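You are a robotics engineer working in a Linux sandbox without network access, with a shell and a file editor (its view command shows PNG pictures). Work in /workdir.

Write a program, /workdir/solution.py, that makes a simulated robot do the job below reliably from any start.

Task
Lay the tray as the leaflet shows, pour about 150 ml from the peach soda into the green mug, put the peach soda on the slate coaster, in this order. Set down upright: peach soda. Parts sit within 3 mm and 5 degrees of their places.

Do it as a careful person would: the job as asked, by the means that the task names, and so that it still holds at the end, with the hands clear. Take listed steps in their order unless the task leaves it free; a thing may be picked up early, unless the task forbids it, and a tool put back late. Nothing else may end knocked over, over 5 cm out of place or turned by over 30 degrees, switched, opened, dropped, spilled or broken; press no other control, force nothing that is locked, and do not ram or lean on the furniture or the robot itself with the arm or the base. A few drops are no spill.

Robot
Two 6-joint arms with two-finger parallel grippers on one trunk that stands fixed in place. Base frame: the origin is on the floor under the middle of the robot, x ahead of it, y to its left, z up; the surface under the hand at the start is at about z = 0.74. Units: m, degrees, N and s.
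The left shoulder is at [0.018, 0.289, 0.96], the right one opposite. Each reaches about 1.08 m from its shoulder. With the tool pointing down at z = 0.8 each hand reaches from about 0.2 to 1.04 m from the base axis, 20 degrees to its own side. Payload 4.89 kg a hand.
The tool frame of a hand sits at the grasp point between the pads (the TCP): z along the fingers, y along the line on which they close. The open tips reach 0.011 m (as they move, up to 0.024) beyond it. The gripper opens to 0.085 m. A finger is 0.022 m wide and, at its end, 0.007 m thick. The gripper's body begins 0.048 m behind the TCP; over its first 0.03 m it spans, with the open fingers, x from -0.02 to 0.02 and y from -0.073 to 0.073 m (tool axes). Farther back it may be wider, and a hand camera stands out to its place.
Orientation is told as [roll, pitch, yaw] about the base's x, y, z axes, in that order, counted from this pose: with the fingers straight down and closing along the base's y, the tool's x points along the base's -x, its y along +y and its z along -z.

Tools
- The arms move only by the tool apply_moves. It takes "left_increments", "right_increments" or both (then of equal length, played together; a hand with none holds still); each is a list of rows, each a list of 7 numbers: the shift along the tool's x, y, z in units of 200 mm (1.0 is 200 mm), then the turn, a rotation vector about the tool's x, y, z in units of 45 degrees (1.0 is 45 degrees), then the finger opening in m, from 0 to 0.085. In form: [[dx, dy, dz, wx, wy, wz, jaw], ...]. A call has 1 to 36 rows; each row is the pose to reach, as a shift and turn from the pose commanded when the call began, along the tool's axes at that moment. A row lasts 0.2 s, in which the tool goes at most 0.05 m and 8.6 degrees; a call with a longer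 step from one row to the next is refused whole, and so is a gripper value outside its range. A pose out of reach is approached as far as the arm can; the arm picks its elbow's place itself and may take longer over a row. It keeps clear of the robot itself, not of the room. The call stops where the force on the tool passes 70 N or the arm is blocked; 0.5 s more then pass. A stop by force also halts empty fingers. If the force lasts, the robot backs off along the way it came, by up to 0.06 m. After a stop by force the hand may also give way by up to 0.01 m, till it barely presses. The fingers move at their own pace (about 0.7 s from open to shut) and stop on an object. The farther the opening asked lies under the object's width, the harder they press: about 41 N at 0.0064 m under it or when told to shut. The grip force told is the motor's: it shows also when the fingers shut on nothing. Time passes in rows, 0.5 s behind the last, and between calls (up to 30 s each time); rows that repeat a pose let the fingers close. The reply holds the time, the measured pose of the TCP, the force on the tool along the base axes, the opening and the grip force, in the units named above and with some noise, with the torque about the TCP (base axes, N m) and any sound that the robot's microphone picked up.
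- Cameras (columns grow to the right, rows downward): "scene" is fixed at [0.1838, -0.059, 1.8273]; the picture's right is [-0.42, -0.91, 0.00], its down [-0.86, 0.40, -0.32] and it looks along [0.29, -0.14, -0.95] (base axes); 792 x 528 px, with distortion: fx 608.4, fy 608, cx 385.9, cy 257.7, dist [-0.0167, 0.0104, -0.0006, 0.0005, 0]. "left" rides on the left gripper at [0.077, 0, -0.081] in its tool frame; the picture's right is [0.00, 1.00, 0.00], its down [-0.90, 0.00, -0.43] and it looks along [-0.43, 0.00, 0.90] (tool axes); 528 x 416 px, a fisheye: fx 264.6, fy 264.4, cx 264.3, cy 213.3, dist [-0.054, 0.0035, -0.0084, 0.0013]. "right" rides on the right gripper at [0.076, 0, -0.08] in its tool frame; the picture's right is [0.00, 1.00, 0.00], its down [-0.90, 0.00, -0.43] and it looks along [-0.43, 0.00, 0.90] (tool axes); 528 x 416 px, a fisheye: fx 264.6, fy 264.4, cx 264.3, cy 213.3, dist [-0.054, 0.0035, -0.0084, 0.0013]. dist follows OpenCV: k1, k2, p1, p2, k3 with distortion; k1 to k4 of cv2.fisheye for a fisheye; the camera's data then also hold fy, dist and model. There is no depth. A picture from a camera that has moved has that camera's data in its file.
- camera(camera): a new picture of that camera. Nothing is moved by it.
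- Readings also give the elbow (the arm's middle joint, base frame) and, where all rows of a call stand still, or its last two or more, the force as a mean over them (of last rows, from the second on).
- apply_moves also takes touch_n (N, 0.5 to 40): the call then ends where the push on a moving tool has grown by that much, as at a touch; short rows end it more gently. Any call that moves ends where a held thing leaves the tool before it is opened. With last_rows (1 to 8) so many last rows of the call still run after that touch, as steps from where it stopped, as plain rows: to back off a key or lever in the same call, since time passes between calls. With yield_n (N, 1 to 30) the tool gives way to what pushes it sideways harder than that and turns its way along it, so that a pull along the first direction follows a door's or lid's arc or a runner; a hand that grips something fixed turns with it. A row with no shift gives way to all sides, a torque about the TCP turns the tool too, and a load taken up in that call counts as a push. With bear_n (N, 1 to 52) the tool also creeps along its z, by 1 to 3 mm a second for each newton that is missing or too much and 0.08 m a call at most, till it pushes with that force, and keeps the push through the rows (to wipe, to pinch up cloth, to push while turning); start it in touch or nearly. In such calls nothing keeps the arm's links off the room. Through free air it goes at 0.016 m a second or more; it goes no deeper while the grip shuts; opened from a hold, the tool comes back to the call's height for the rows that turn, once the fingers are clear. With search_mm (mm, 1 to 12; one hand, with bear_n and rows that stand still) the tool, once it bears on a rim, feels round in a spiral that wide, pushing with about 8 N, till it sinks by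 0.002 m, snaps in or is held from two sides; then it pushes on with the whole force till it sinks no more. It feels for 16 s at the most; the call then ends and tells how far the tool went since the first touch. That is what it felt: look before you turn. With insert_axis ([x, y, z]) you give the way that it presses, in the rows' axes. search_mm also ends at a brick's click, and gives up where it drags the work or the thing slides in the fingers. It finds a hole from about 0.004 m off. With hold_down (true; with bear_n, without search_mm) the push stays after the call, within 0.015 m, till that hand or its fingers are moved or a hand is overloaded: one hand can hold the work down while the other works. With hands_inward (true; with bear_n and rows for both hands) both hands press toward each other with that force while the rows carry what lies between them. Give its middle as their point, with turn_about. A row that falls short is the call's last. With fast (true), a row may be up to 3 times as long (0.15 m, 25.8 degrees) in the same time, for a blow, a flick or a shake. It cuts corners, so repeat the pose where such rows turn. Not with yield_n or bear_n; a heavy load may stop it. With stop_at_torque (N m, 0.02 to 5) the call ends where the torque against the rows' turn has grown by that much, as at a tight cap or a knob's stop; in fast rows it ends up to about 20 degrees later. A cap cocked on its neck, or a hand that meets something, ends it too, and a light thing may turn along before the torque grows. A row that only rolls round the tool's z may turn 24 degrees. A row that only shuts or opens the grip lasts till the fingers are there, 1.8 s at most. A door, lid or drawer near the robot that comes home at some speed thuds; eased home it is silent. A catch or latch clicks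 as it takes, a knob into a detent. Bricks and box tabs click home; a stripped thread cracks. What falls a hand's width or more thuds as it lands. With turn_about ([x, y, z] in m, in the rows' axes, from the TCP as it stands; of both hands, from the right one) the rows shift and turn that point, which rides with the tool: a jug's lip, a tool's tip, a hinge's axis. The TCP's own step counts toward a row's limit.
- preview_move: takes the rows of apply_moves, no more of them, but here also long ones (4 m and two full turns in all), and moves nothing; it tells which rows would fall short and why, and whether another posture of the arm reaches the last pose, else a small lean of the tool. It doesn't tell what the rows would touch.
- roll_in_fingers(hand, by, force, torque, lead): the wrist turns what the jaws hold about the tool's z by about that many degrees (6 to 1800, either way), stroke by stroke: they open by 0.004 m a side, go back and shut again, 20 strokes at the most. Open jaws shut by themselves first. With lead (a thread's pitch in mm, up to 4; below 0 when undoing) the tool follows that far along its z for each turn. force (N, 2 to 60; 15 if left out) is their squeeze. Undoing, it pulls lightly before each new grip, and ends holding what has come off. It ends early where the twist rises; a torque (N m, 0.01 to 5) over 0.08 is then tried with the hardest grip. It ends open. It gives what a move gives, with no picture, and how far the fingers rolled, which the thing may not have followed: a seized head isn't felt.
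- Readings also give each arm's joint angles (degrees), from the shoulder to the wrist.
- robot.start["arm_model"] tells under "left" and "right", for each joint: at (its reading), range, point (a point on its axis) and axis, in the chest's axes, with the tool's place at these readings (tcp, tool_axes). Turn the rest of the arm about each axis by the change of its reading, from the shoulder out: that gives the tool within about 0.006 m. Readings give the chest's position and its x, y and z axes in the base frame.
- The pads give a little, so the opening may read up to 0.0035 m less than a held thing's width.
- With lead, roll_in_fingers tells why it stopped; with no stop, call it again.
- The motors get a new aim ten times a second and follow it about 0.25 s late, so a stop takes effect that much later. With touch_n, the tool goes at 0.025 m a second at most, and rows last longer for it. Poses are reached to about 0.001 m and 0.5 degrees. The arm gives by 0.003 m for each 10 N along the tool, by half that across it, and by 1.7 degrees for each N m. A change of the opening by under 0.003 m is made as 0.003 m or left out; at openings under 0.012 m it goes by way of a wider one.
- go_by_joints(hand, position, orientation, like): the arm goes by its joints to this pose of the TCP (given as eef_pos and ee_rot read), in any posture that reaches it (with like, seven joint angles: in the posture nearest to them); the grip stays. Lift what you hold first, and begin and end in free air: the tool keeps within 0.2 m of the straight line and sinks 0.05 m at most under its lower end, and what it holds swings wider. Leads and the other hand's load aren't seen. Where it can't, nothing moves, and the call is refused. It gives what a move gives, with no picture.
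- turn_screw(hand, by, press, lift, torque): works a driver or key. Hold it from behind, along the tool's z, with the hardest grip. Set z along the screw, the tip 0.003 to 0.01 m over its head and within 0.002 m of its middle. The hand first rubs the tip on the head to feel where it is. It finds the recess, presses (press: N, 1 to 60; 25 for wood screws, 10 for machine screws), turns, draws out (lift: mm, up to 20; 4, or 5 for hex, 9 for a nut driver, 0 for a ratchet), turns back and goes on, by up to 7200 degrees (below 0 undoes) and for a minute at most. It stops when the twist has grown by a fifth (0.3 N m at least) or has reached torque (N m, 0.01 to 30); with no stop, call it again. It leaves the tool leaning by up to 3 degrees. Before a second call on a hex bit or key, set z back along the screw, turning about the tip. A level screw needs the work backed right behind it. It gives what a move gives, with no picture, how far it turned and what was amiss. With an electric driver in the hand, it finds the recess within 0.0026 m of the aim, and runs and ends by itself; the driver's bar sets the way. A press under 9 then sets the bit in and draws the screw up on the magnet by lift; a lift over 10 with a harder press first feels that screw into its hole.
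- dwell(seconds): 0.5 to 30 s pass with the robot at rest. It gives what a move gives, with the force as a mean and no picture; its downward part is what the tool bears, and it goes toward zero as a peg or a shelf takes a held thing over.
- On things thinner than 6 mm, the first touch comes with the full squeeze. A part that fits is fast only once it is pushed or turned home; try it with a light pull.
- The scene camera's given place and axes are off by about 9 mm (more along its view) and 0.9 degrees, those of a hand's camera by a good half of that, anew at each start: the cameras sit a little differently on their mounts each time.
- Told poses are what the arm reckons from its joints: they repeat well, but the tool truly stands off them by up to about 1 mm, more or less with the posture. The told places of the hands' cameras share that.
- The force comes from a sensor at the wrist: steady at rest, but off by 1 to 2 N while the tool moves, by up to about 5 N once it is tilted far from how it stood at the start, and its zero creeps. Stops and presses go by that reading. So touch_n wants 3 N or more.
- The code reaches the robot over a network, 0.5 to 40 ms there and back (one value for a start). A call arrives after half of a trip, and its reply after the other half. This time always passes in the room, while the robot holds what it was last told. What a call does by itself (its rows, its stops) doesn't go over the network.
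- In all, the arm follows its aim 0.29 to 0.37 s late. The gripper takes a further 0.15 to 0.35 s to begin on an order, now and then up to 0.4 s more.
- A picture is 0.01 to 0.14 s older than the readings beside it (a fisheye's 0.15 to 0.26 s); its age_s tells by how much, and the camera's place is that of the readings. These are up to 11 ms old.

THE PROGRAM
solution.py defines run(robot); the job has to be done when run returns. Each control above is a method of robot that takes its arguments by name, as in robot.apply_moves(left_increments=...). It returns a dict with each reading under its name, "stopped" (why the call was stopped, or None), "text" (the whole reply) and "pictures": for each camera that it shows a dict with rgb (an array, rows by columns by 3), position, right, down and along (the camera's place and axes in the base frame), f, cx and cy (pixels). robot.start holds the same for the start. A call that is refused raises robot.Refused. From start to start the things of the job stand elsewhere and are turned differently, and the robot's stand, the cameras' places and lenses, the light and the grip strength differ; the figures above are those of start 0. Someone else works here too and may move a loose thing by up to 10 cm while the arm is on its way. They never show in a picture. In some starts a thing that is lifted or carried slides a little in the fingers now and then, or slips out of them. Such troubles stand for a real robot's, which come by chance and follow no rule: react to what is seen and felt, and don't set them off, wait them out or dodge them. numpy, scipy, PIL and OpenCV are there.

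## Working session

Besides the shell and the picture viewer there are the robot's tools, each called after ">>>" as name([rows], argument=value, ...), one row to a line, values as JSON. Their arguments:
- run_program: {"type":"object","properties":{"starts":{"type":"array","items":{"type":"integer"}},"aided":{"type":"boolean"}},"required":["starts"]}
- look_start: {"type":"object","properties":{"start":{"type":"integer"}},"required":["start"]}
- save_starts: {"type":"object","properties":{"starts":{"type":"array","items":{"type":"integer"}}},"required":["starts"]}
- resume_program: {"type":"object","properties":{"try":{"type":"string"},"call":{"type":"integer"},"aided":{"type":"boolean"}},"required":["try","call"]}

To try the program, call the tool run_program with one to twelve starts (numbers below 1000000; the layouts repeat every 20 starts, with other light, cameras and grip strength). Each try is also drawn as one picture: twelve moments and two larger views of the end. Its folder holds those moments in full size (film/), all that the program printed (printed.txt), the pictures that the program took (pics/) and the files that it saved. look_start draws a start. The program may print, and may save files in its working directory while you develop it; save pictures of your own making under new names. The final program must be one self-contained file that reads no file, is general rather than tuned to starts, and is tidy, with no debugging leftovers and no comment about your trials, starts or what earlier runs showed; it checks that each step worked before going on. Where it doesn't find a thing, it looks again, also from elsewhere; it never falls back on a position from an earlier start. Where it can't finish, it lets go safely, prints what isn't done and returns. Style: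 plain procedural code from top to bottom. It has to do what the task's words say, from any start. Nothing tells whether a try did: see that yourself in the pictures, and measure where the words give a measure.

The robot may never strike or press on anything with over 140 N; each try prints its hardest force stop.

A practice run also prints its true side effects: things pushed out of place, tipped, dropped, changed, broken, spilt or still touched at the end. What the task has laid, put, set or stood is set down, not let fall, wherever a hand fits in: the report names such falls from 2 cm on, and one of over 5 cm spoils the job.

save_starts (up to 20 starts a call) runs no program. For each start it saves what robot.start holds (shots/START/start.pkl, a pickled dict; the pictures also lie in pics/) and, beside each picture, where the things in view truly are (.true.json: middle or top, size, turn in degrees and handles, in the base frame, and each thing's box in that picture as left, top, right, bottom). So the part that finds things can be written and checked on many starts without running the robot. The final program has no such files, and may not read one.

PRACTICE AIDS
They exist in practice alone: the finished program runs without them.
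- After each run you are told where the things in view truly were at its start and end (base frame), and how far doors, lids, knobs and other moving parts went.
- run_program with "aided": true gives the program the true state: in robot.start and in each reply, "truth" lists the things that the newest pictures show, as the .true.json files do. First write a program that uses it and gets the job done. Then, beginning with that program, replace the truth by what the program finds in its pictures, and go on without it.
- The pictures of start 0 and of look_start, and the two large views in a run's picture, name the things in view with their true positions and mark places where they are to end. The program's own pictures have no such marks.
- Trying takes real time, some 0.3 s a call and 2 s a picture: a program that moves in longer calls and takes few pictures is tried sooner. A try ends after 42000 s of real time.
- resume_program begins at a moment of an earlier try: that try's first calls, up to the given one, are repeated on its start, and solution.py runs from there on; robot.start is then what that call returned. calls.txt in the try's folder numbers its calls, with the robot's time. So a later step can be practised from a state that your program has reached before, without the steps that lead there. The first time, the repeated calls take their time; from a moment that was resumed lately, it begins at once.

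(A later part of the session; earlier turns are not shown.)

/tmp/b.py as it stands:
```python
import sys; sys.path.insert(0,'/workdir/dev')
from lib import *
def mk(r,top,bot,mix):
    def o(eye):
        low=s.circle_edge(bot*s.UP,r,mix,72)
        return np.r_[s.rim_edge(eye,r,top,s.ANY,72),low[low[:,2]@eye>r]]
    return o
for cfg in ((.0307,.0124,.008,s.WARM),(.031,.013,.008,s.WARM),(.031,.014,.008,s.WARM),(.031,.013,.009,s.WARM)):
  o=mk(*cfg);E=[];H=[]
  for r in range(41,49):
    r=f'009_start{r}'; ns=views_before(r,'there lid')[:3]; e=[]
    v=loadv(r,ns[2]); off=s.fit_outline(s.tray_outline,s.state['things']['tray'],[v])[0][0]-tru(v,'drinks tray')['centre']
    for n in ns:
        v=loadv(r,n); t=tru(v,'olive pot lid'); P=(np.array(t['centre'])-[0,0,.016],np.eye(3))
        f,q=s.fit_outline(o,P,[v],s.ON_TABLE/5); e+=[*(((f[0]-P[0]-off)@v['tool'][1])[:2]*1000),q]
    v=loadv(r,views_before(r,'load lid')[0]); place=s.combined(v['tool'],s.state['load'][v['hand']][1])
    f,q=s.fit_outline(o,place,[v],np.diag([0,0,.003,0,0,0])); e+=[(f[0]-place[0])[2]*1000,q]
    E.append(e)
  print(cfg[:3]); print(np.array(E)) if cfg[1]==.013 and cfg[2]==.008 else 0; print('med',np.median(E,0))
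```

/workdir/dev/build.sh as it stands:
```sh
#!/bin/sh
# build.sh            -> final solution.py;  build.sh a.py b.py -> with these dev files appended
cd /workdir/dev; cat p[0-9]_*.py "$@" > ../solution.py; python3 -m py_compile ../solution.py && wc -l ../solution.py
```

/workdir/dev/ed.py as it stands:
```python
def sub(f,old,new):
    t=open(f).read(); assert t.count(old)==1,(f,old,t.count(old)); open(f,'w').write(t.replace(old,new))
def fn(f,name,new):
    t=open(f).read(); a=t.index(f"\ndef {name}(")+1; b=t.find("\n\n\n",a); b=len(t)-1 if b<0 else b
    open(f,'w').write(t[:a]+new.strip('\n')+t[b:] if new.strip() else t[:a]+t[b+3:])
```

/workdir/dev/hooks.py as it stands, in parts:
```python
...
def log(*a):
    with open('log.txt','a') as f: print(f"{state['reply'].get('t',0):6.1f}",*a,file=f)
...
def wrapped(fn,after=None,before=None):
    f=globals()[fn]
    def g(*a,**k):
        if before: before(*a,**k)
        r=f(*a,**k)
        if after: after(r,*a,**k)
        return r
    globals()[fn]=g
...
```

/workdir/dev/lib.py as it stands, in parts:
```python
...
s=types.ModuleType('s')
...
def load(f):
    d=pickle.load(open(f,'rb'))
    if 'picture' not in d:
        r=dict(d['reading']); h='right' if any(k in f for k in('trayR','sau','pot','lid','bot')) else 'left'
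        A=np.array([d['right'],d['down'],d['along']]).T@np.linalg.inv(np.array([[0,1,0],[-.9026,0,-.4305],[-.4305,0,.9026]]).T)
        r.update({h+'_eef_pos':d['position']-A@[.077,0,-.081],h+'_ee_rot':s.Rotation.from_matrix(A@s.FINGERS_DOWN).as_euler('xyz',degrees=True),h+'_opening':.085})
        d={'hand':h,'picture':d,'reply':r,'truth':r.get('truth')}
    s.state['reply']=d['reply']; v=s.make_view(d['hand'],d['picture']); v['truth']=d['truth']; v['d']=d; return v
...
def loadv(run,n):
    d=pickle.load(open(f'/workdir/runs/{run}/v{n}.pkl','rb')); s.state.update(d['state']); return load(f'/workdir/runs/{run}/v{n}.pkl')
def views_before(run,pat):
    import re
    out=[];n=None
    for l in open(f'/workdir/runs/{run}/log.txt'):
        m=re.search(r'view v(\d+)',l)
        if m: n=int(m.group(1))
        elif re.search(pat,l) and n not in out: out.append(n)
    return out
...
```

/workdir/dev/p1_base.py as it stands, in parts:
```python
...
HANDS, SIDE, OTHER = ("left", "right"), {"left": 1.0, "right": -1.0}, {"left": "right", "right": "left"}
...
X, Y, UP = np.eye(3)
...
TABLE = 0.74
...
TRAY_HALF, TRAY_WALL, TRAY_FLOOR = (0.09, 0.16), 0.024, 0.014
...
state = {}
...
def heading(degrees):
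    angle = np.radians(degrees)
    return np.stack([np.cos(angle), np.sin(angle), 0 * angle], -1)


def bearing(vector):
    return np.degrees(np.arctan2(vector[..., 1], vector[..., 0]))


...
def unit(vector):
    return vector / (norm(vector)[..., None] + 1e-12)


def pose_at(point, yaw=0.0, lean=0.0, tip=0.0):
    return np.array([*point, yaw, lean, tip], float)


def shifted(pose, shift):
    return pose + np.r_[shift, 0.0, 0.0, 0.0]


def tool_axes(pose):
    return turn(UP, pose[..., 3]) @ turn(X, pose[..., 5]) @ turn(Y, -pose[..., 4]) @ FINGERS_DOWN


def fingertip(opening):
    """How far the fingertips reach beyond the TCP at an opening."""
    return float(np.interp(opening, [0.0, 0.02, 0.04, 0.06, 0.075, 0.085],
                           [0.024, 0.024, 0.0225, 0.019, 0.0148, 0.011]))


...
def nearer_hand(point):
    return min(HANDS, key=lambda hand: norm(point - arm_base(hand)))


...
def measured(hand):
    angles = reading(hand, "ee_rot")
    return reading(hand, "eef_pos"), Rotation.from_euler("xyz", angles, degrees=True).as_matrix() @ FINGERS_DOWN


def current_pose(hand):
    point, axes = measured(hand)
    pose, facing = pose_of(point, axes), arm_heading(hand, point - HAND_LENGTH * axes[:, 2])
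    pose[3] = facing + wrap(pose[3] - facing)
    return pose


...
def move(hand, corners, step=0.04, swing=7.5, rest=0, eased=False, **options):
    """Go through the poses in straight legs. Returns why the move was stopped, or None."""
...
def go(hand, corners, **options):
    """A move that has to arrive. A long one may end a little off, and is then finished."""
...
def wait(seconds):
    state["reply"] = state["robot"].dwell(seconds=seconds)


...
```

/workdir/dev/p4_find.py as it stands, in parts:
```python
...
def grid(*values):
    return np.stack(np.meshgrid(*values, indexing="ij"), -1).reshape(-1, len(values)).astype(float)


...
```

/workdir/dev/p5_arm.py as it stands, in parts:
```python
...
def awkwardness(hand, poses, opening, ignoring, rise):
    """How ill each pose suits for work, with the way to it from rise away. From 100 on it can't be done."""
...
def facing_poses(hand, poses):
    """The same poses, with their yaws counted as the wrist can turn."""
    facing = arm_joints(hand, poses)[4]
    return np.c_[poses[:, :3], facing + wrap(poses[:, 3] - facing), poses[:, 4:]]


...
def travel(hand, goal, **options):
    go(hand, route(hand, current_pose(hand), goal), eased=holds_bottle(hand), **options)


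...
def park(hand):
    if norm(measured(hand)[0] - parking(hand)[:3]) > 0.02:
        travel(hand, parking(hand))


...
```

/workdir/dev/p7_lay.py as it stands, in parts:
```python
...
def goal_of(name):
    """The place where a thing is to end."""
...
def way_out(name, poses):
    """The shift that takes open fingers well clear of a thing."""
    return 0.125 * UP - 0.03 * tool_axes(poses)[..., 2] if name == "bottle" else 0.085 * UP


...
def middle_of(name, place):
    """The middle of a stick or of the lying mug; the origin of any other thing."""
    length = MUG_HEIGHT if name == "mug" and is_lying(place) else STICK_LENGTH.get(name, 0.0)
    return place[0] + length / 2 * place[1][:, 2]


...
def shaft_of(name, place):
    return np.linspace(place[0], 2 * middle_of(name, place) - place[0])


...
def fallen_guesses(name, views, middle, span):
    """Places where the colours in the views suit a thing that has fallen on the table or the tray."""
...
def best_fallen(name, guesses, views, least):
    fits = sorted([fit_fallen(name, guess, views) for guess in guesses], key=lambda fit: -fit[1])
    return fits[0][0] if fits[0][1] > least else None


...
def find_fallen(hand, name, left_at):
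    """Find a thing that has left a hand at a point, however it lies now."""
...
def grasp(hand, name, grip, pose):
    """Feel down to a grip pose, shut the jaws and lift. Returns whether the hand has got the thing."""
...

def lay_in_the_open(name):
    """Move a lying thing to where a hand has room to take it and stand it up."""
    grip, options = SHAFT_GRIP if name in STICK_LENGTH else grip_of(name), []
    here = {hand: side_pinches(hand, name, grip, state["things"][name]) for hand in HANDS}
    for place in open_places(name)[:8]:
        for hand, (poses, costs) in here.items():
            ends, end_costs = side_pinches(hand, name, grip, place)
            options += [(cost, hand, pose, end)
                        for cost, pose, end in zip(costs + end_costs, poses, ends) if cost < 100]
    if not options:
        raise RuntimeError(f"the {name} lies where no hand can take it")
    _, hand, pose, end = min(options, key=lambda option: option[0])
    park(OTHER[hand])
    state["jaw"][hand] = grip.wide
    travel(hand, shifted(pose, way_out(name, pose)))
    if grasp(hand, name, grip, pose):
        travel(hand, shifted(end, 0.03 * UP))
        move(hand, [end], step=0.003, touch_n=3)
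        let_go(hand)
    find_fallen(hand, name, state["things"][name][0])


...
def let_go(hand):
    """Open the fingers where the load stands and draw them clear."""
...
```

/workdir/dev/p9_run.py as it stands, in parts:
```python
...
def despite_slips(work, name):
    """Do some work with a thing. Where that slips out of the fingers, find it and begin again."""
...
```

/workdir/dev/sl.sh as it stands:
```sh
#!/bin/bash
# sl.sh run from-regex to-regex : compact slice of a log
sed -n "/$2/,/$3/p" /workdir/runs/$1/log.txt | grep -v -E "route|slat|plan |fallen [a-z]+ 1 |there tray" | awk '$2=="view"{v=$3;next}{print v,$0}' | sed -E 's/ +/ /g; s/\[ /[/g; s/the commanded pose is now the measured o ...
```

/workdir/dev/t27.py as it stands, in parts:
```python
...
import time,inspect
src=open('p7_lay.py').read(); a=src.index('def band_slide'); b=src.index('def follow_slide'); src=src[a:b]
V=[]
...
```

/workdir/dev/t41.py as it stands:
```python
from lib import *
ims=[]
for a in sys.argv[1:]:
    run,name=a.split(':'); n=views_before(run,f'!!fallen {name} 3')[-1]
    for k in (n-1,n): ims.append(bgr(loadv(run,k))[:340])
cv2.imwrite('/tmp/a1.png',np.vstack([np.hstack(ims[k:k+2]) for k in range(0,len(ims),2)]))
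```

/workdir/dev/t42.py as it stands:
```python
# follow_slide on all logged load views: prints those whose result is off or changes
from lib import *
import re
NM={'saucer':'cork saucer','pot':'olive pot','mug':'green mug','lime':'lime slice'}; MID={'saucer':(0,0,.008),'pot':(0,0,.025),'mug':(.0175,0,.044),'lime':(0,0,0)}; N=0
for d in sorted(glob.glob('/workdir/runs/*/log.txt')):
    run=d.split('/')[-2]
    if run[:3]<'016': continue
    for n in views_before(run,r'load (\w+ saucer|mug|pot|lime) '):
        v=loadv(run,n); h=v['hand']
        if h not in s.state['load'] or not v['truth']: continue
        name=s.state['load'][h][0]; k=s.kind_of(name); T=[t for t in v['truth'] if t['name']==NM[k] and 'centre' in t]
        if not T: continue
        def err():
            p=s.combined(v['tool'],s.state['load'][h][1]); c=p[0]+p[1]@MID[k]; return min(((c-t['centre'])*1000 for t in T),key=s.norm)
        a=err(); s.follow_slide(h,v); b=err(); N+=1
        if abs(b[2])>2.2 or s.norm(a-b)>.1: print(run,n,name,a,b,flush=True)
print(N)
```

```bash
cd /workdir/dev; python3 - <<'E'
from ed import *
sub('p7_lay.py','''def lay_in_the_open(name):''','''def pushes(hand, name):
    """Slanting pushes with shut fingers against the ends of a lying stick, as (cost, hand, start, stop)."""
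    ends, options = shaft_of(name, state["things"][name])[[0, -1]], []
    for end, other in (ends, ends[::-1]):
        inward = bearing(other - end)
        for side, out, yaw, lean in grid((-90, 90), (0.02, 0.027, 0.04), range(0, 360, 90), (0, 15, -15)):
            point = np.r_[end[:2], TABLE + 0.0015] - 0.017 * heading(inward) + 0.006 * heading(inward + side)
            start = facing_poses(hand, pose_at(point, inward + yaw, lean)[None])
            axes = tool_axes(start[0])
            start = shifted(start, 0.011 * abs(axes[2, 0]) * UP - fingertip(0.0) * axes[:, 2])
            stop = shifted(start, (0.008 + 1.6 * out) * heading(inward) + out * heading(inward + side))
            cost = (awkwardness(hand, start, 0.0, [name, "leaflet", "tray", "block"], 0.085 * UP)
                    + awkwardness(hand, (start + stop) / 2, 0.0, [name], 0.085 * UP)
                    + awkwardness(hand, stop, 0.02, [name], 0.085 * UP))
            options.append((cost[0] + abs(lean) / 5, hand, start[0], stop[0]))
    return options


def push_off_the_wall(name):
    """Push one end of a stick that lies along a wall out to where the fingers fit round it."""
    cost, hand, start, stop = min(pushes("left", name) + pushes("right", name), key=lambda option: option[0])
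    if cost >= 100:
        raise RuntimeError(f"the {name} lies where no hand can get at it")
    park(OTHER[hand])
    state["jaw"][hand] = 0.0
    travel(hand, shifted(start, 0.085 * UP), rest=3)
    along = state["things"][name][1][:, 2]
    aside = unit(np.cross(UP, along) * (np.cross(UP, along) @ (stop - start)[:3]))
    for _ in range(4):
        move(hand, [shifted(start, 0.04 * UP), start], step=0.004, touch_n=3)
        if measured(hand)[0][2] < start[2] + 0.003:
            move(hand, [stop], step=0.004, touch_n=5)
            break
        go(hand, [shifted(start, 0.05 * UP)], step=0.02)
        start = shifted(start, 0.0025 * aside)
    go(hand, [shifted(current_pose(hand), 0.085 * UP)], step=0.02)


def lay_in_the_open(name):''')
sub('p7_lay.py','''    if not options:
        raise RuntimeError(f"the {name} lies where no hand can take it")
    _, hand, pose, end = min(options, key=lambda option: option[0])
    park(OTHER[hand])
    state["jaw"][hand] = grip.wide
    travel(hand, shifted(pose, way_out(name, pose)))
    if grasp(hand, name, grip, pose):
        travel(hand, shifted(end, 0.03 * UP))
        move(hand, [end], step=0.003, touch_n=3)
        let_go(hand)
    find_fallen(hand, name, state["things"][name][0])
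''','''    if options:
        _, hand, pose, end = min(options, key=lambda option: option[0])
        park(OTHER[hand])
        state["jaw"][hand] = grip.wide
        travel(hand, shifted(pose, way_out(name, pose)))
        if grasp(hand, name, grip, pose):
            travel(hand, shifted(end, 0.03 * UP))
            move(hand, [end], step=0.003, touch_n=3)
            let_go(hand)
    elif grip.stick and middle_of(name, state["things"][name])[2] < TABLE + TRAY_FLOOR:
        push_off_the_wall(name)
    else:
        raise RuntimeError(f"the {name} lies where no hand can take it")
    point = state["things"][name][0]
    find_fallen(nearer_hand(point), name, point)
''')
E
cat > t43.py <<'E'
from lib import *
import re,time
for a in sys.argv[1:]:
    run,name=a.split(':'); n=views_before(run,f'!!fallen {name} 3')[-1]
    V=[loadv(run,k) for k in (n-2,n-1,n)]; t=[t for t in V[-1]['truth'] if t['name'].endswith(name)][0]
    s.state['things'][name]=s.best_fallen(name,s.fallen_guesses(name,V,t['centre'][:2],.1),V,.4); t0=time.time()
    O=sorted(s.pushes('left',name)+s.pushes('right',name),key=lambda o:o[0]); print(a,s.shaft_of(name,s.state['things'][name])[[0,-1]].ravel()*1000,'leaflet',s.state['things']['leaflet'][0]*1000,s.bearing(s.state['things']['leaflet'][1][:,0]),round(time.time()-t0,1),'s')
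    for o in O[:4]: print('  ',round(o[0],1),o[1],o[2]*[1000,1000,1000,1,1,1],o[3][:2]*1000)
E
OMP_NUM_THREADS=1 python3 t43.py 039_start231:stirrer 039_start225:pick 034_start171:stirrer; tail -5 /workdir/runs/039_start231/calls.txt | cut -c1-100;  tail -5 /workdir/runs/039_start225/calls.txt | cut -c1-100; grep -n " 410\.[0-9]" /workdir/runs/034_start171/calls.txt | cut -c1-100
```

```text
039_start231:stirrer [787.3  157.63 744.   791.    16.78 749.34] leaflet [834.26 -57.33 740.  ] -0.29999999999999993 2.1 s
   5.6 right [785.45  -0.37 765.5    1.51   0.     0.  ] [764.41  39.09]
   5.6 left [785.45  -0.37 765.5    1.51   0.     0.  ] [764.41  39.09]
   5.9 left [785.45  -0.37 765.5    1.51   0.     0.  ] [757.12  50.1 ]
   5.9 right [785.45  -0.37 765.5    1.51   0.     0.  ] [757.12  50.1 ]
039_start225:pick [ 876.54  -42.83  755.02  849.06 -131.31  746.84] leaflet [ 911.11 -102.17  740.  ] -6.251764705882356 2.0 s
   1.7 right [ 838.29 -145.76  765.5   -17.25    0.      0.  ] [821.44 -65.14]
   3.0 right [ 838.29 -145.76  765.5   -17.25    0.      0.  ] [827.69 -88.86]
   3.9 right [ 838.29 -145.76  765.5   -17.25    0.      0.  ] [ 831.05 -101.63]
   5.1 right [ 838.29 -145.76  765.5    72.75    0.      0.  ] [821.44 -65.14]
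034_start171:stirrer [735.4  195.09 744.   751.93  55.16 749.34] leaflet [832.62 -57.74 740.  ] -0.5900000000000001 1.8 s
   7.5 right [759.88  38.98 765.5    6.74   0.     0.  ] [775.05  81.05]
   8.2 left [759.88  38.98 765.5    6.74   0.     0.  ] [775.05  81.05]
   18.4 right [759.88  38.98 765.5    6.74   0.     0.  ] [780.69  93.  ]
   18.8 left [759.88  38.98 765.5    6.74   0.     0.  ] [780.69  93.  ]
154 300.8 s apply_moves
155 300.8 s camera
156 305.5 s apply_moves
157 305.5 s camera
158 321.3 s apply_moves
314 566.0 s camera
315 570.6 s apply_moves
316 570.6 s camera
317 587.6 s apply_moves
318 588.5 s apply_moves
200:200 410.4 s apply_moves
201:201 410.5 s camera
```

```bash
cd /workdir/dev; python3 - <<'E'
import pickle,base64
S={}
for run,n,name in (('039_start231',43,'stirrer'),('039_start225',70,'pick'),('034_start171',60,'stirrer')):
    d=pickle.load(open(f'/workdir/runs/{run}/v{n}.pkl','rb')); S[d['reply']['t']]=(name,d['state'])
open('x18.py','w').write(f'''
import base64
def run(robot):
    S=pickle.loads(base64.b64decode({base64.b64encode(pickle.dumps(S))}))
    name,st=S[min(S,key=lambda t:abs(t-robot.start['t']))]
    state.update(st,robot=robot,reply=robot.start); wait(0.5)
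    wrapped('push_off_the_wall',before=lambda n:log('!!push',n)); wrapped('lay_in_the_open',before=lambda n:log('!!lay in the open',n))
    state['things'][name]=goal_of(name); h=min(HANDS,key=lambda h:measured(h)[0][2])
    find_fallen(h,name,measured(h)[0]); despite_slips(bring,name); print('done')
''')
print(list(S))
E
./build.sh hooks.py x18.py
```

```text
[305.5, 570.6, 410.4]
2086 ../solution.py
```

>>> resume_program(try="039_start231", call=157, aided=true)

```text
start 231: the program crashed; ended at 672 s after 93 calls; force stops 0; side effects: none; picture: runs/040_start231/film.png
truly, at the start (base frame, m): cork saucer middle [0.562, 0.312, 0.748], turned 47.0 degrees; cork saucer middle [0.462, -0.203, 0.748], turned 170.0 degrees; green mug middle [0.867, 0.396, 0.784], turned 60.0 degrees; lime slice middle [0.475, 0.493, 0.78], turned -29.0 degrees; olive pot middle [0.654, -0.227, 0.765], turned -43.0 degrees; olive pot lid middle [0.511, -0.412, 0.756], turned -64.0 degrees; steel straw middle [0.661, 0.3, 0.826], turned -91.0 degrees; stirrer middle [0.662, 0.4, 0.816], turned -91.0 degrees; olive pick middle [0.661, 0.35, 0.792], turned -91.0 degrees; peach soda middle [0.467, 0.07, 0.847], turned -53.0 degrees; slate coaster top [0.69, -0.359, 0.748], turned 162.0 degrees; bottle cap middle [0.571, -0.294, 0.748], turned -164.0 degrees
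truly, at the end (base frame, m): cork saucer middle [0.622, 0.122, 0.757], turned 17.0 degrees; cork saucer middle [0.623, -0.022, 0.757], turned -175.0 degrees; green mug middle [0.622, 0.139, 0.797], turned 90.0 degrees; lime slice middle [0.657, 0.122, 0.841], turned 0.0 degrees; olive pot middle [0.623, -0.023, 0.778], turned -37.0 degrees; olive pot lid middle [0.623, -0.023, 0.811], turned -37.0 degrees; steel straw middle [0.705, 0.178, 0.835], turned -105.0 degrees; stirrer middle [0.793, 0.14, 0.747], turned 177.0 degrees; olive pick middle [0.661, 0.35, 0.792], turned -91.0 degrees; peach soda middle [0.467, 0.07, 0.847], turned -53.0 degrees; slate coaster top [0.69, -0.359, 0.748], turned 162.0 degrees; leaflet middle [0.898, 0.093, 0.873], turned -91.0 degrees; drinks tray middle [0.64, 0.05, 0.76], turned -90.0 degrees; straw block middle [0.661, 0.35, 0.758], turned -91.0 degrees; short slat middle [0.445, -0.99, 0.765], turned -90.0 degrees
Traceback (most recent call last):
  File "solution.py", line 2086, in run
    find_fallen(h,name,measured(h)[0]); despite_slips(bring,name); print('done')
                                        ~~~~~~~~~~~~~^^^^^^^^^^^^
  File "solution.py", line 1972, in despite_slips
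    return work(name)
  File "solution.py", line 1795, in bring
    hand = next(iter(state["load"]), None) or take(name)
                                              ~~~~^^^^^^
  File "solution.py", line 2030, in g
    r=f(*a,**k)
  File "solution.py", line 1447, in take
    hand, pose = close_in(name, blocked)
                 ~~~~~~~~^^^^^^^^^^^^^^^
  File "solution.py", line 1394, in close_in
    raise RuntimeError(f"the {name} could not be seen from close by")
RuntimeError: the stirrer could not be seen from close by
```

>>> resume_program(try="039_start225", call=316, aided=true)

```text
start 225: the program crashed; ended at 642 s after 21 calls; force stops 0; side effects: none; picture: runs/041_start225/film.png
truly, at the start (base frame, m): cork saucer middle [0.458, 0.241, 0.748], turned -81.0 degrees; cork saucer middle [0.467, -0.018, 0.748], turned 11.0 degrees; green mug middle [0.578, 0.371, 0.784], turned -101.0 degrees; lime slice middle [0.428, 0.485, 0.78], turned -2.0 degrees; olive pot middle [0.755, -0.272, 0.765], turned 15.0 degrees; olive pot lid middle [0.776, -0.112, 0.756], turned 0.0 degrees; steel straw middle [0.699, 0.351, 0.826], turned -101.0 degrees; stirrer middle [0.718, 0.449, 0.816], turned -101.0 degrees; olive pick middle [0.708, 0.4, 0.792], turned -101.0 degrees; peach soda middle [0.5, -0.282, 0.847], turned -150.0 degrees; slate coaster top [0.628, -0.239, 0.748], turned 7.0 degrees; straw block middle [0.708, 0.4, 0.758], turned -101.0 degrees; garnish dish middle [0.463, 0.483, 0.76], turned -92.0 degrees; drinks tray middle [0.64, 0.1, 0.76], turned -90.0 degrees
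truly, at the end (base frame, m): cork saucer middle [0.622, 0.17, 0.757], turned -94.0 degrees; cork saucer middle [0.624, 0.028, 0.757], turned 11.0 degrees; green mug middle [0.623, 0.19, 0.797], turned 90.0 degrees; lime slice middle [0.658, 0.172, 0.841], turned 0.0 degrees; olive pot middle [0.624, 0.028, 0.778], turned 37.0 degrees; olive pot lid middle [0.624, 0.027, 0.811], turned 26.0 degrees; steel straw middle [0.701, 0.23, 0.835], turned -75.0 degrees; stirrer middle [0.7, 0.1, 0.826], turned 174.0 degrees; olive pick middle [0.865, -0.076, 0.746], turned -18.0 degrees; peach soda middle [0.5, -0.282, 0.847], turned -150.0 degrees; slate coaster top [0.628, -0.239, 0.748], turned 7.0 degrees; leaflet middle [0.988, 0.042, 0.873], turned -96.0 degrees; slate coaster middle [0.628, -0.239, 0.744], turned 7.0 degrees; drinks tray middle [0.64, 0.1, 0.76], turned -90.0 degrees; garnish dish middle [0.463, 0.483, 0.76], turned -92.0 degrees
Traceback (most recent call last):
  File "solution.py", line 2086, in run
    find_fallen(h,name,measured(h)[0]); despite_slips(bring,name); print('done')
                                        ~~~~~~~~~~~~~^^^^^^^^^^^^
  File "solution.py", line 1972, in despite_slips
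    return work(name)
  File "solution.py", line 1795, in bring
    hand = next(iter(state["load"]), None) or take(name)
                                              ~~~~^^^^^^
  File "solution.py", line 2030, in g
    r=f(*a,**k)
  File "solution.py", line 1447, in take
    hand, pose = close_in(name, blocked)
                 ~~~~~~~~^^^^^^^^^^^^^^^
  File "solution.py", line 1370, in close_in
    lay_in_the_open(name)
    ~~~~~~~~~~~~~~~^^^^^^
  File "solution.py", line 2030, in g
    r=f(*a,**k)
  File "solution.py", line 1547, in lay_in_the_open
    raise RuntimeError(f"the {name} lies where no hand can take it")
RuntimeError: the pick lies where no hand can take it
```

>>> resume_program(try="034_start171", call=201, aided=true)

```text
start 171: the program ran to its end; ended at 727 s after 107 calls; force stops 0; side effects: none; picture: runs/042_start171/film.png
truly, at the start (base frame, m): cork saucer middle [0.562, 0.312, 0.748], turned 47.0 degrees; cork saucer middle [0.462, -0.203, 0.748], turned 170.0 degrees; green mug middle [0.867, 0.396, 0.784], turned 60.0 degrees; lime slice middle [0.475, 0.493, 0.78], turned -29.0 degrees; olive pot middle [0.654, -0.227, 0.765], turned -43.0 degrees; olive pot lid middle [0.511, -0.412, 0.756], turned -64.0 degrees; steel straw middle [0.661, 0.3, 0.826], turned -91.0 degrees; stirrer middle [0.662, 0.4, 0.816], turned -91.0 degrees; olive pick middle [0.661, 0.35, 0.792], turned -91.0 degrees; peach soda middle [0.467, 0.07, 0.847], turned -53.0 degrees; slate coaster top [0.69, -0.359, 0.748], turned 162.0 degrees; garnish dish middle [0.506, 0.476, 0.76], turned -119.0 degrees; straw block middle [0.661, 0.35, 0.758], turned -91.0 degrees
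truly, at the end (base frame, m): cork saucer middle [0.622, 0.122, 0.757], turned 17.0 degrees; cork saucer middle [0.623, -0.023, 0.757], turned -173.0 degrees; green mug middle [0.621, 0.14, 0.797], turned 90.0 degrees; lime slice middle [0.656, 0.122, 0.841], turned 0.0 degrees; olive pot middle [0.623, -0.023, 0.778], turned -37.0 degrees; olive pot lid middle [0.623, -0.024, 0.811], turned -33.0 degrees; steel straw middle [0.7, 0.18, 0.835], turned -75.0 degrees; stirrer middle [0.7, 0.05, 0.825], turned 47.0 degrees; olive pick middle [0.66, 0.35, 0.792], turned -91.0 degrees; peach soda middle [0.467, 0.07, 0.847], turned -53.0 degrees; slate coaster top [0.69, -0.359, 0.748], turned 162.0 degrees; drinks tray middle [0.64, 0.05, 0.76], turned -90.0 degrees; leaflet middle [0.897, 0.093, 0.873], turned -91.0 degrees; straw block middle [0.66, 0.35, 0.758], turned -91.0 degrees; bottle cap middle [0.571, -0.294, 0.748], turned -164.0 degrees; garnish dish middle [0.506, 0.476, 0.76], turned -119.0 degrees
The stirrer slipped out of the fingers.
done
```

```bash
cd /workdir/dev; for r in 040_start231 041_start225 042_start171; do echo == $r; ./sl.sh $r "view" "END" 150 | head -44; done; OMP_NUM_THREADS=1 python3 t41.py 040_start231:stirrer 041_start225:pick
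```

```text
== 040_start231
v4 326.0 !!fallen stirrer 3 [789.1 87.2 746.7] tilt 87.8 yaw -88.6 | err [-0.9 2.2 -0.3] ttilt 88
v4 326.0 !!lay in the open stirrer
v4 326.0 !!push stirrer
v4 358.4 move right off [-0.1 -0.1 0.1] F [0.5 0. 0.4] 
v4 361.5 move right off [-0.4 0.1 -0.2] F [0.8 -0.2 -0.2] 
v8 390.1 !!fallen stirrer 3 [790.9 96.9 746.7] tilt 87.8 yaw -89.5 | err [-1.1 1.9 -0.3] ttilt 88
v8 390.1 !!lay in the open stirrer
v8 390.1 !!push stirrer
v8 415.9 move left off [-0.1 0.2 0.2] F [0.4 0. 0.4] 
v8 419.0 move left off [0.6 0.4 0.2] F [0. -0.2 0.3] 
v12 438.8 !!fallen stirrer 3 [791.2 109.2 746.7] tilt 87.8 yaw -89.8 | err [-0.8 2.2 -0.3] ttilt 88
v12 438.8 !!lay in the open stirrer
v12 438.8 !!push stirrer
v12 470.9 move right off [0.3 -0.2 0.1] F [0.3 -0.1 -0.1] 
v12 474.0 move right off [-0.3 0.2 -0.1] F [0.2 -0.6 -0.5] 
v16 502.2 !!fallen stirrer 3 [791.7 121.1 746.7] tilt 87.8 yaw -89.9 | err [-1.3 2.1 -0.3] ttilt 88
v16 502.2 !!lay in the open stirrer
v16 502.2 !!push stirrer
v16 535.2 move right off [0.4 0. 0.1] F [-0.2 -0.8 0. ] 
v16 538.2 move right off [0.1 -0.6 -0.4] F [0. -0.8 -0.1] 
v20 566.3 !!fallen stirrer 3 [791.9 131.8 746.7] tilt 87.8 yaw -90.5 | err [-1.1 1.8 -0.3] ttilt 88
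v20 566.3 !!lay in the open stirrer
v20 566.3 !!push stirrer
v20 590.8 move left off [0.9 0.5 21.3] F [1.3 -0.1 1. ] TOUCH 
v20 594.9 move left off [-0.2 -0.1 14.8] F [0. -0.3 0.6] TOUCH 
v20 599.2 move left off [0.1 -0.1 10.5] F [0. -0.1 0.2] TOUCH 
v20 603.8 move left off [-0.5 0.2 4.3] F [0. -0.3 0.4] TOUCH 
v24 624.7 !!fallen stirrer 3 [792. 131.9 746.7] tilt 87.8 yaw -90.1 | err [-1. 1.9 -0.3] ttilt 88
v24 624.7 !!lay in the open stirrer
v24 624.7 !!push stirrer
v24 649.6 move left off [0. 0.8 0.4] F [0.3 0.4 0.4] 
v24 652.7 move left off [-0.1 -0.3 0. ] F [0.4 0.3 -0.2] 
v28 672.3 !!fallen stirrer 3 [792.1 142.1 746.7] tilt 87.8 yaw -89.7 | err [-0.9 2.1 -0.3] ttilt 88
== 041_start225
v4 591.8 !!fallen pick 3 [862.7 -87. 751.4] tilt 95.7 yaw 73.1 | err [-0.3 1. 5.4] ttilt 87
v4 591.8 !!lay in the open pick
v4 591.8 !!push pick
v4 617.4 move right off [0.7 -0.5 0.1] F [-1. -1.2 0.4] 
v4 622.2 move right off [-0.4 -0.5 -0.2] F [-1. -1.4 0. ] 
v8 641.8 !!fallen pick 3 [863.4 -74.2 754.2] tilt 97.7 yaw 75.8 | err [-1.6 1.8 8.2] ttilt 87
v8 641.8 !!lay in the open pick
== 042_start171
v4 430.8 !!fallen stirrer 3 [743.7 125.1 746.7] tilt 87.8 yaw -83.4 | err [-1.3 1.1 -0.3] ttilt 88
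v4 430.8 !!lay in the open stirrer
v4 430.8 !!push stirrer
v4 459.8 move right off [1.3 0.6 0.2] F [0. 0.1 1.3] 
v4 462.6 move right off [-0.3 -0.1 -0.6] F [0.4 -0.4 0.9] 
v8 490.0 !!fallen stirrer 3 [741.2 135.7 746.7] tilt 87.8 yaw -83.7 | err [-0.8 0.7 -0.3] ttilt 88
v8 490.0 !!lay in the open stirrer
v8 490.0 !!push stirrer
v8 512.7 move left off [0.7 -0.3 0.2] F [-0.2 -0.5 -0.6] 
v8 515.7 move left off [-0.3 0.4 0.1] F [-0.8 -1. -1.6] 
v12 535.1 !!fallen stirrer 3 [739.7 149.3 746.7] tilt 87.8 yaw -84.3 | err [-1.3 1.3 -0.3] ttilt 88
v12 535.1 !!lay in the open stirrer
v12 535.1 !!push stirrer
v12 557.6 move left off [-0.6 -0. 0.1] F [-0.3 -0.7 -1.3] 
v12 560.6 move left off [0.7 0.1 0.6] F [-0.4 -0.4 -1.6] 
v16 579.8 !!fallen stirrer 3 [738.1 162. 746.7] tilt 87.8 yaw -84.7 | err [-0.9 1. -0.3] ttilt 88
v16 579.8 !!lay in the open stirrer
v16 601.9 move left off [0.5 -0.3 0.2] F [-0.6 -0.3 -0.7] 
v16 604.6 jaw left 3.0 8.0 N 20.6
v16 614.2 !!SLID stirrer [-1.4 -0.6 -2.7] ttilt 88
v16 614.2 move left off [-0.5 0.6 1.3] F [0.3 -0.5 0.1] 
v16 615.9 jaw left 40.0 40.0 N 0.0
v20 642.9 !!fallen stirrer 3 [447.3 -225.6 746.7] tilt 87.8 yaw -25.0 | err [-2.7 -0.6 -0.3] ttilt 88
v21 651.6 there stirrer q 0.97 [448.3 -226. 746.7] tilt 87.8 yaw -24.9 | err [-1.7 -1. -0.3] ttilt 88
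v22 653.1 there stirrer q 0.85 [448.6 -225.7 746.7] tilt 87.8 yaw -24.9 | err [-1.4 -0.7 -0.3] ttilt 88
v22 656.0 move right off [0.2 0.4 -0.4] F [-1.6 -3.2 2.6] 
v22 658.6 jaw right 13.0 17.6 N 16.8
v22 660.3 move right off [-0.6 0.4 0. ] F [-1.9 -3.2 1.4] !!stopped in row 4 (right hand): the held thing left the tool; 
v26 678.5 !!fallen stirrer 3 [442.1 -233. 746.7] tilt 87.8 yaw -26.3 | err [-1.9 0. -0.3] ttilt 88
v27 687.3 there stirrer q 0.93 [443. -232.9 746.7] tilt 87.8 yaw -26.2 | err [-1. 0.1 -0.3] ttilt 88
v28 688.8 there stirrer q 0.93 [443.4 -232.9 746.7] tilt 87.8 yaw -26.2 | err [-0.6 0.1 -0.3] ttilt 88
v28 691.7 move right off [0.4 0.7 -0.4] F [-1.5 -3.5 2.7] 
v28 694.6 jaw right 13.0 17.9 N 17.2
v29 701.5 load stirrer q 0.93 d [0. 0. 0.] [701.7 48.5 875.1] tilt 0.2 yaw 29.7 | err [-0.3 0.5 1.1] ttilt 0
v29 703.4 move right off [0.1 0.9 0.3] F [0.3 -0.4 1.7] 
v29 707.8 move right off [0.1 -0. 8.4] F [0.9 0.1 1.9] TOUCH 
v29 707.8 lower [0.1 -0. 0.4] [29.9 44.8 0. ]
v29 709.4 jaw right 40.0 40.3 N 0.0
v30 714.5 there stirrer q 1.00 [701.4 52.2 825.8] tilt 3.0 yaw 0.1 | err [-0.6 -0.8 -0.2] ttilt 3
v30 714.5 !!SITS NOT stirrer 1.13 [0.1 -0.3 0. ] tilt 3.0
v30 720.7 move right off [0.1 0.4 -0. ] F [0. -0.8 1.3] 
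v30 722.1 jaw right 16.0 17.6 N 17.0
v30 723.4 jaw right 22.0 22.4 N 0.0
v30 724.8 jaw right 40.0 40.3 N 0.3
```

View /tmp/a1.png

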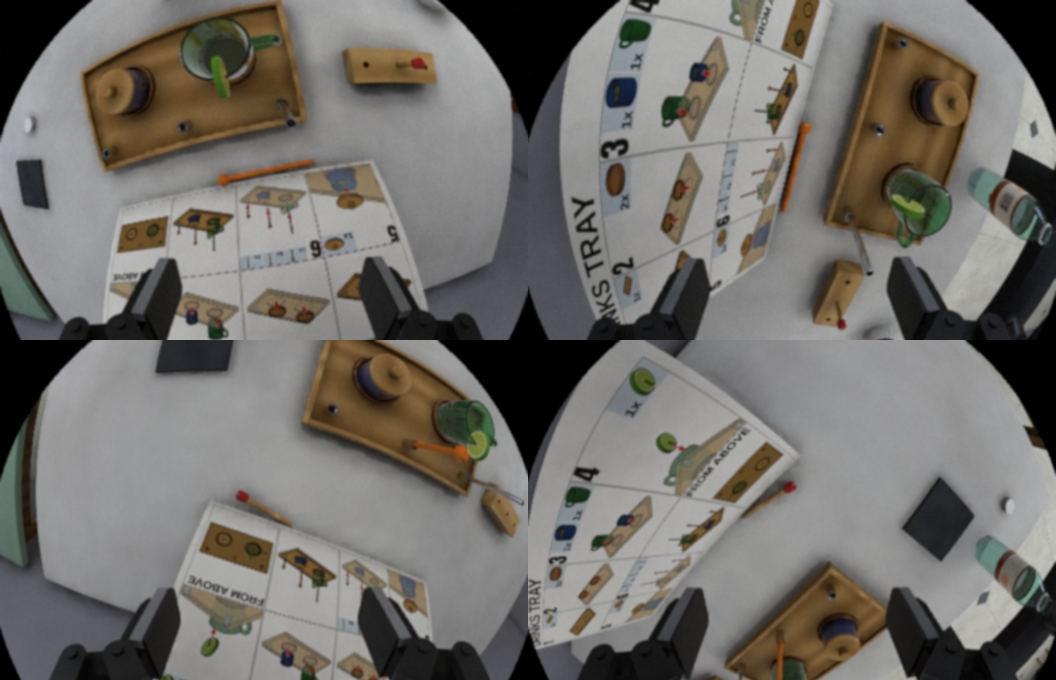

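```bash
cd /workdir/dev && python3 - <<'E'
from ed import *
fn('p7_lay.py','pushes','''def pushes(hand, name):
    """Ways for shut fingers to meet an end of a lying stick and push on aslant, as (cost, hand, poses, sideways)."""
    ends, options = shaft_of(name, state["things"][name])[[0, -1]], []
    for end, other in (ends, ends[::-1]):
        inward = bearing(other - end)
        for side, out, yaw, lean in grid((-90, 90), (0.02, 0.027, 0.04), range(0, 360, 90), (0, 15, -15)):
            along, aside = heading(inward + np.array([0, side]))
            pose = facing_poses(hand, pose_at([*end[:2], TABLE + 0.0015], inward + yaw, lean)[None])[0]
            axes = tool_axes(pose)
            pose = shifted(pose, 0.004 * aside + 0.011 * abs(axes[2, 0]) * UP - fingertip(0.0) * axes[:, 2])
            poses = np.array([shifted(pose, ahead * along + away * aside)
                              for ahead, away in ((-0.017, 0.0), (-0.002, 0.0), (2.2 * out, out))])
            cost = (awkwardness(hand, poses, 0.0, [name, "leaflet", "tray", "block"], 0.085 * UP).max()
                    + awkwardness(hand, (poses[1:2] + poses[2:]) / 2, 0.0, [name], 0.085 * UP)[0]
                    + awkwardness(hand, poses[2:], 0.02, [name], 0.085 * UP)[0])
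            options.append((cost + abs(lean) / 5, hand, poses, aside))
    return options
''')
fn('p7_lay.py','push_off_the_wall','''def push_off_the_wall(name):
    """Push one end of a stick that lies along a wall out to where the fingers fit round it."""
    cost, hand, poses, aside = min(pushes("left", name) + pushes("right", name), key=lambda option: option[0])
    if cost >= 100:
        raise RuntimeError(f"the {name} lies where no hand can get at it")
    park(OTHER[hand])
    state["jaw"][hand] = 0.0
    travel(hand, shifted(poses[0], 0.085 * UP), rest=3)
    for away in np.arange(0.0, 0.008, 0.002):
        start, *way = shifted(poses, away * aside)
        move(hand, [shifted(start, 0.04 * UP), start], step=0.004, touch_n=3)
        if measured(hand)[0][2] < start[2] + 0.003:
            move(hand, way, step=0.004, touch_n=5)
            break
        go(hand, [shifted(start, 0.05 * UP)], step=0.02)
    go(hand, [shifted(current_pose(hand), 0.085 * UP)], step=0.02)
''')
sub('p7_lay.py','[2] < TABLE + TRAY_FLOOR:\n        push','[2] < TABLE + TRAY_FLOOR + 0.002:\n        push')
E
./build.sh hooks.py x18.py
```

```text
2085 ../solution.py
```

>>> resume_program(try="039_start231", call=157, aided=true)

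```text
start 231: the program crashed; ended at 647 s after 111 calls; force stops 0; side effects: none; picture: runs/043_start231/film.png
truly, at the start (base frame, m): cork saucer middle [0.562, 0.312, 0.748], turned 47.0 degrees; cork saucer middle [0.462, -0.203, 0.748], turned 170.0 degrees; green mug middle [0.867, 0.396, 0.784], turned 60.0 degrees; lime slice middle [0.475, 0.493, 0.78], turned -29.0 degrees; olive pot middle [0.654, -0.227, 0.765], turned -43.0 degrees; olive pot lid middle [0.511, -0.412, 0.756], turned -64.0 degrees; steel straw middle [0.661, 0.3, 0.826], turned -91.0 degrees; stirrer middle [0.662, 0.4, 0.816], turned -91.0 degrees; olive pick middle [0.661, 0.35, 0.792], turned -91.0 degrees; peach soda middle [0.467, 0.07, 0.847], turned -53.0 degrees; slate coaster top [0.69, -0.359, 0.748], turned 162.0 degrees; bottle cap middle [0.571, -0.294, 0.748], turned -164.0 degrees
truly, at the end (base frame, m): cork saucer middle [0.622, 0.122, 0.757], turned 17.0 degrees; cork saucer middle [0.623, -0.022, 0.757], turned -175.0 degrees; green mug middle [0.622, 0.139, 0.797], turned 90.0 degrees; lime slice middle [0.657, 0.122, 0.841], turned 0.0 degrees; olive pot middle [0.623, -0.023, 0.778], turned -37.0 degrees; olive pot lid middle [0.623, -0.023, 0.811], turned -37.0 degrees; steel straw middle [0.705, 0.178, 0.835], turned -105.0 degrees; stirrer middle [0.79, 0.118, 0.747], turned 178.0 degrees; olive pick middle [0.661, 0.35, 0.792], turned -91.0 degrees; peach soda middle [0.467, 0.07, 0.847], turned -53.0 degrees; slate coaster top [0.69, -0.359, 0.748], turned 162.0 degrees; leaflet middle [0.901, 0.093, 0.873], turned -90.0 degrees; drinks tray middle [0.64, 0.05, 0.76], turned -90.0 degrees; straw block middle [0.661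, 0.35, 0.758], turned -91.0 degrees; short slat middle [0.445, -0.99, 0.765], turned -90.0 degrees
Traceback (most recent call last):
  File "solution.py", line 2085, in run
    find_fallen(h,name,measured(h)[0]); despite_slips(bring,name); print('done')
                                        ~~~~~~~~~~~~~^^^^^^^^^^^^
  File "solution.py", line 1971, in despite_slips
    return work(name)
  File "solution.py", line 1794, in bring
    hand = next(iter(state["load"]), None) or take(name)
                                              ~~~~^^^^^^
  File "solution.py", line 2029, in g
    r=f(*a,**k)
  File "solution.py", line 1447, in take
    hand, pose = close_in(name, blocked)
                 ~~~~~~~~^^^^^^^^^^^^^^^
  File "solution.py", line 1394, in close_in
    raise RuntimeError(f"the {name} could not be seen from close by")
RuntimeError: the stirrer could not be seen from close by
```

>>> resume_program(try="039_start225", call=316, aided=true)

```text
start 225: the program crashed; ended at 902 s after 96 calls; force stops 0; side effects: none; picture: runs/044_start225/film.png
truly, at the start (base frame, m): cork saucer middle [0.458, 0.241, 0.748], turned -81.0 degrees; cork saucer middle [0.467, -0.018, 0.748], turned 11.0 degrees; green mug middle [0.578, 0.371, 0.784], turned -101.0 degrees; lime slice middle [0.428, 0.485, 0.78], turned -2.0 degrees; olive pot middle [0.755, -0.272, 0.765], turned 15.0 degrees; olive pot lid middle [0.776, -0.112, 0.756], turned 0.0 degrees; steel straw middle [0.699, 0.351, 0.826], turned -101.0 degrees; stirrer middle [0.718, 0.449, 0.816], turned -101.0 degrees; olive pick middle [0.708, 0.4, 0.792], turned -101.0 degrees; peach soda middle [0.5, -0.282, 0.847], turned -150.0 degrees; slate coaster top [0.628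, -0.239, 0.748], turned 7.0 degrees; straw block middle [0.708, 0.4, 0.758], turned -101.0 degrees; garnish dish middle [0.463, 0.483, 0.76], turned -92.0 degrees; drinks tray middle [0.64, 0.1, 0.76], turned -90.0 degrees
truly, at the end (base frame, m): cork saucer middle [0.622, 0.17, 0.757], turned -94.0 degrees; cork saucer middle [0.624, 0.028, 0.757], turned 11.0 degrees; green mug middle [0.623, 0.19, 0.797], turned 90.0 degrees; lime slice middle [0.658, 0.172, 0.841], turned 0.0 degrees; olive pot middle [0.624, 0.028, 0.778], turned 37.0 degrees; olive pot lid middle [0.624, 0.027, 0.811], turned 26.0 degrees; steel straw middle [0.701, 0.23, 0.835], turned -75.0 degrees; stirrer middle [0.7, 0.1, 0.826], turned 174.0 degrees; olive pick middle [0.88, 0.014, 0.746], turned -6.0 degrees; peach soda middle [0.5, -0.282, 0.847], turned -150.0 degrees; slate coaster top [0.628, -0.239, 0.748], turned 7.0 degrees; leaflet middle [0.988, 0.042, 0.873], turned -96.0 degrees; slate coaster middle [0.628, -0.239, 0.744], turned 7.0 degrees; drinks tray middle [0.64, 0.1, 0.76], turned -90.0 degrees; garnish dish middle [0.463, 0.483, 0.76], turned -92.0 degrees
Traceback (most recent call last):
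  File "solution.py", line 2085, in run
    find_fallen(h,name,measured(h)[0]); despite_slips(bring,name); print('done')
                                        ~~~~~~~~~~~~~^^^^^^^^^^^^
  File "solution.py", line 1971, in despite_slips
    return work(name)
  File "solution.py", line 1794, in bring
    hand = next(iter(state["load"]), None) or take(name)
                                              ~~~~^^^^^^
  File "solution.py", line 2029, in g
    r=f(*a,**k)
  File "solution.py", line 1447, in take
    hand, pose = close_in(name, blocked)
                 ~~~~~~~~^^^^^^^^^^^^^^^
  File "solution.py", line 1370, in close_in
    lay_in_the_open(name)
    ~~~~~~~~~~~~~~~^^^^^^
  File "solution.py", line 2029, in g
    r=f(*a,**k)
  File "solution.py", line 1546, in lay_in_the_open
    raise RuntimeError(f"the {name} lies where no hand can take it")
RuntimeError: the pick lies where no hand can take it
```

```bash
cd /workdir/dev; for r in $(ls /workdir/runs | tail -2); do echo == $r; ./sl.sh $r "view" "END" 150 | grep -v "lay in the" | head -26; done
```

```text
== 043_start231
v4 326.1 !!fallen stirrer 3 [789.2 86.9 746.7] tilt 87.8 yaw -88.6 | err [-0.8 1.9 -0.3] ttilt 88
v4 326.1 !!push stirrer
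v4 349.5 move left off [-0.1 0.1 0.4] F [0.2 0.2 0.1] 
v4 353.6 move left off [-0.4 0.1 -0.6] F [0.6 -0.2 -0.4] 
v8 373.3 !!fallen stirrer 3 [788.5 120.3 746.7] tilt 87.8 yaw -88.5 | err [-1.5 2.3 -0.3] ttilt 88
v8 373.3 !!push stirrer
v8 395.3 move left off [-0.3 0.2 24.5] F [0.3 0.2 0.6] TOUCH 
v8 399.0 move left off [0.1 0.1 21.4] F [0.7 -0.3 0.4] TOUCH 
v8 403.0 move left off [0.2 -0.5 16.1] F [0.7 -0.6 0.3] TOUCH 
v8 407.1 move left off [-0.2 -0.3 13.8] F [0.4 -0.3 0.3] TOUCH 
v12 427.6 !!fallen stirrer 3 [788.7 120.1 746.7] tilt 87.8 yaw -88.5 | err [-1.3 2.1 -0.3] ttilt 88
v12 427.6 !!push stirrer
v12 449.0 move left off [0.5 0. 24.8] F [0.9 0.1 0.4] TOUCH 
v12 452.8 move left off [0.1 0.1 19.7] F [1. -0.4 -0.1] TOUCH 
v12 457.0 move left off [0. 0.1 16.4] F [0.2 -0.3 0.3] TOUCH 
v12 461.1 move left off [0.3 -0.1 12.8] F [0.3 -0.3 0.5] TOUCH 
v16 481.7 !!fallen stirrer 3 [788.6 120.4 746.7] tilt 87.8 yaw -88.3 | err [-1.4 2.4 -0.3] ttilt 88
v16 481.7 !!push stirrer
v16 503.8 move left off [0.1 -0.3 22.8] F [1. -0.1 0.5] TOUCH 
v16 507.7 move left off [0.2 -0.1 17.8] F [-0.4 -0.4 0. ] TOUCH 
v16 511.7 move left off [0.1 -0.5 16.4] F [0.7 -0.1 0.1] TOUCH 
v16 515.9 move left off [0.5 -0.8 11.8] F [0.7 -0.7 0.5] TOUCH 
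v20 536.5 !!fallen stirrer 3 [788.5 120.3 746.7] tilt 87.8 yaw -88.1 | err [-1.5 2.3 -0.3] ttilt 88
v20 536.5 !!push stirrer
v20 559.0 move left off [0.7 0.2 21.6] F [0.8 -0.6 0.4] TOUCH 
v20 562.8 move left off [0.6 -0.5 18.4] F [0.1 -0.3 0.4] TOUCH 
== 044_start225
v4 591.6 !!fallen pick 3 [867.4 -88.1 751.2] tilt 94.0 yaw 66.1 | err [4.4 -0.1 5.2] ttilt 87
v4 591.6 !!push pick
v4 618.1 move right off [0.8 0.2 0.4] F [-0.8 -1.4 0.2] 
v4 624.6 move right off [0. 0.3 0. ] F [-0.9 -1.4 -0.1] 
v8 643.9 !!fallen pick 3 [871.1 -53.9 750.7] tilt 94.2 yaw 81.2 | err [0.1 2.1 4.7] ttilt 87
v8 643.9 !!push pick
v8 669.4 move right off [0. -0. -0.5] F [-0.6 -0.6 0.4] 
v8 675.8 move right off [-0.2 0.4 0.8] F [-0.9 -1.2 0.4] 
v12 694.6 !!fallen pick 3 None
v18 739.8 !!fallen pick 3 [879.1 -23.3 745.9] tilt 87.6 yaw -99.5 | err [2.1 1.7 -0.1] ttilt 87
v18 739.8 !!push pick
v18 765.0 move right off [0.2 -0.5 0. ] F [-1. -0.6 0.5] 
v18 769.8 move right off [0.3 -0.1 0.1] F [-1. -0.9 0.3] 
v22 804.5 !!fallen pick 3 None
v28 848.6 !!fallen pick 3 [868.8 -61.1 762.6] tilt 106.8 yaw -102.0 | err [-11.2 -75.1 16.6] ttilt 87
v28 876.8 move right off [-0.1 -0.4 -0.1] F [-0.4 -0.6 0.1] 
v28 879.2 jaw right 3.0 2.8 N 0.0
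v28 880.9 jaw right 30.0 30.0 N 0.0
v32 901.5 !!fallen pick 3 [880.1 14.3 757.6] tilt 102.7 yaw 86.6 | err [0.1 0.3 11.6] ttilt 87
```

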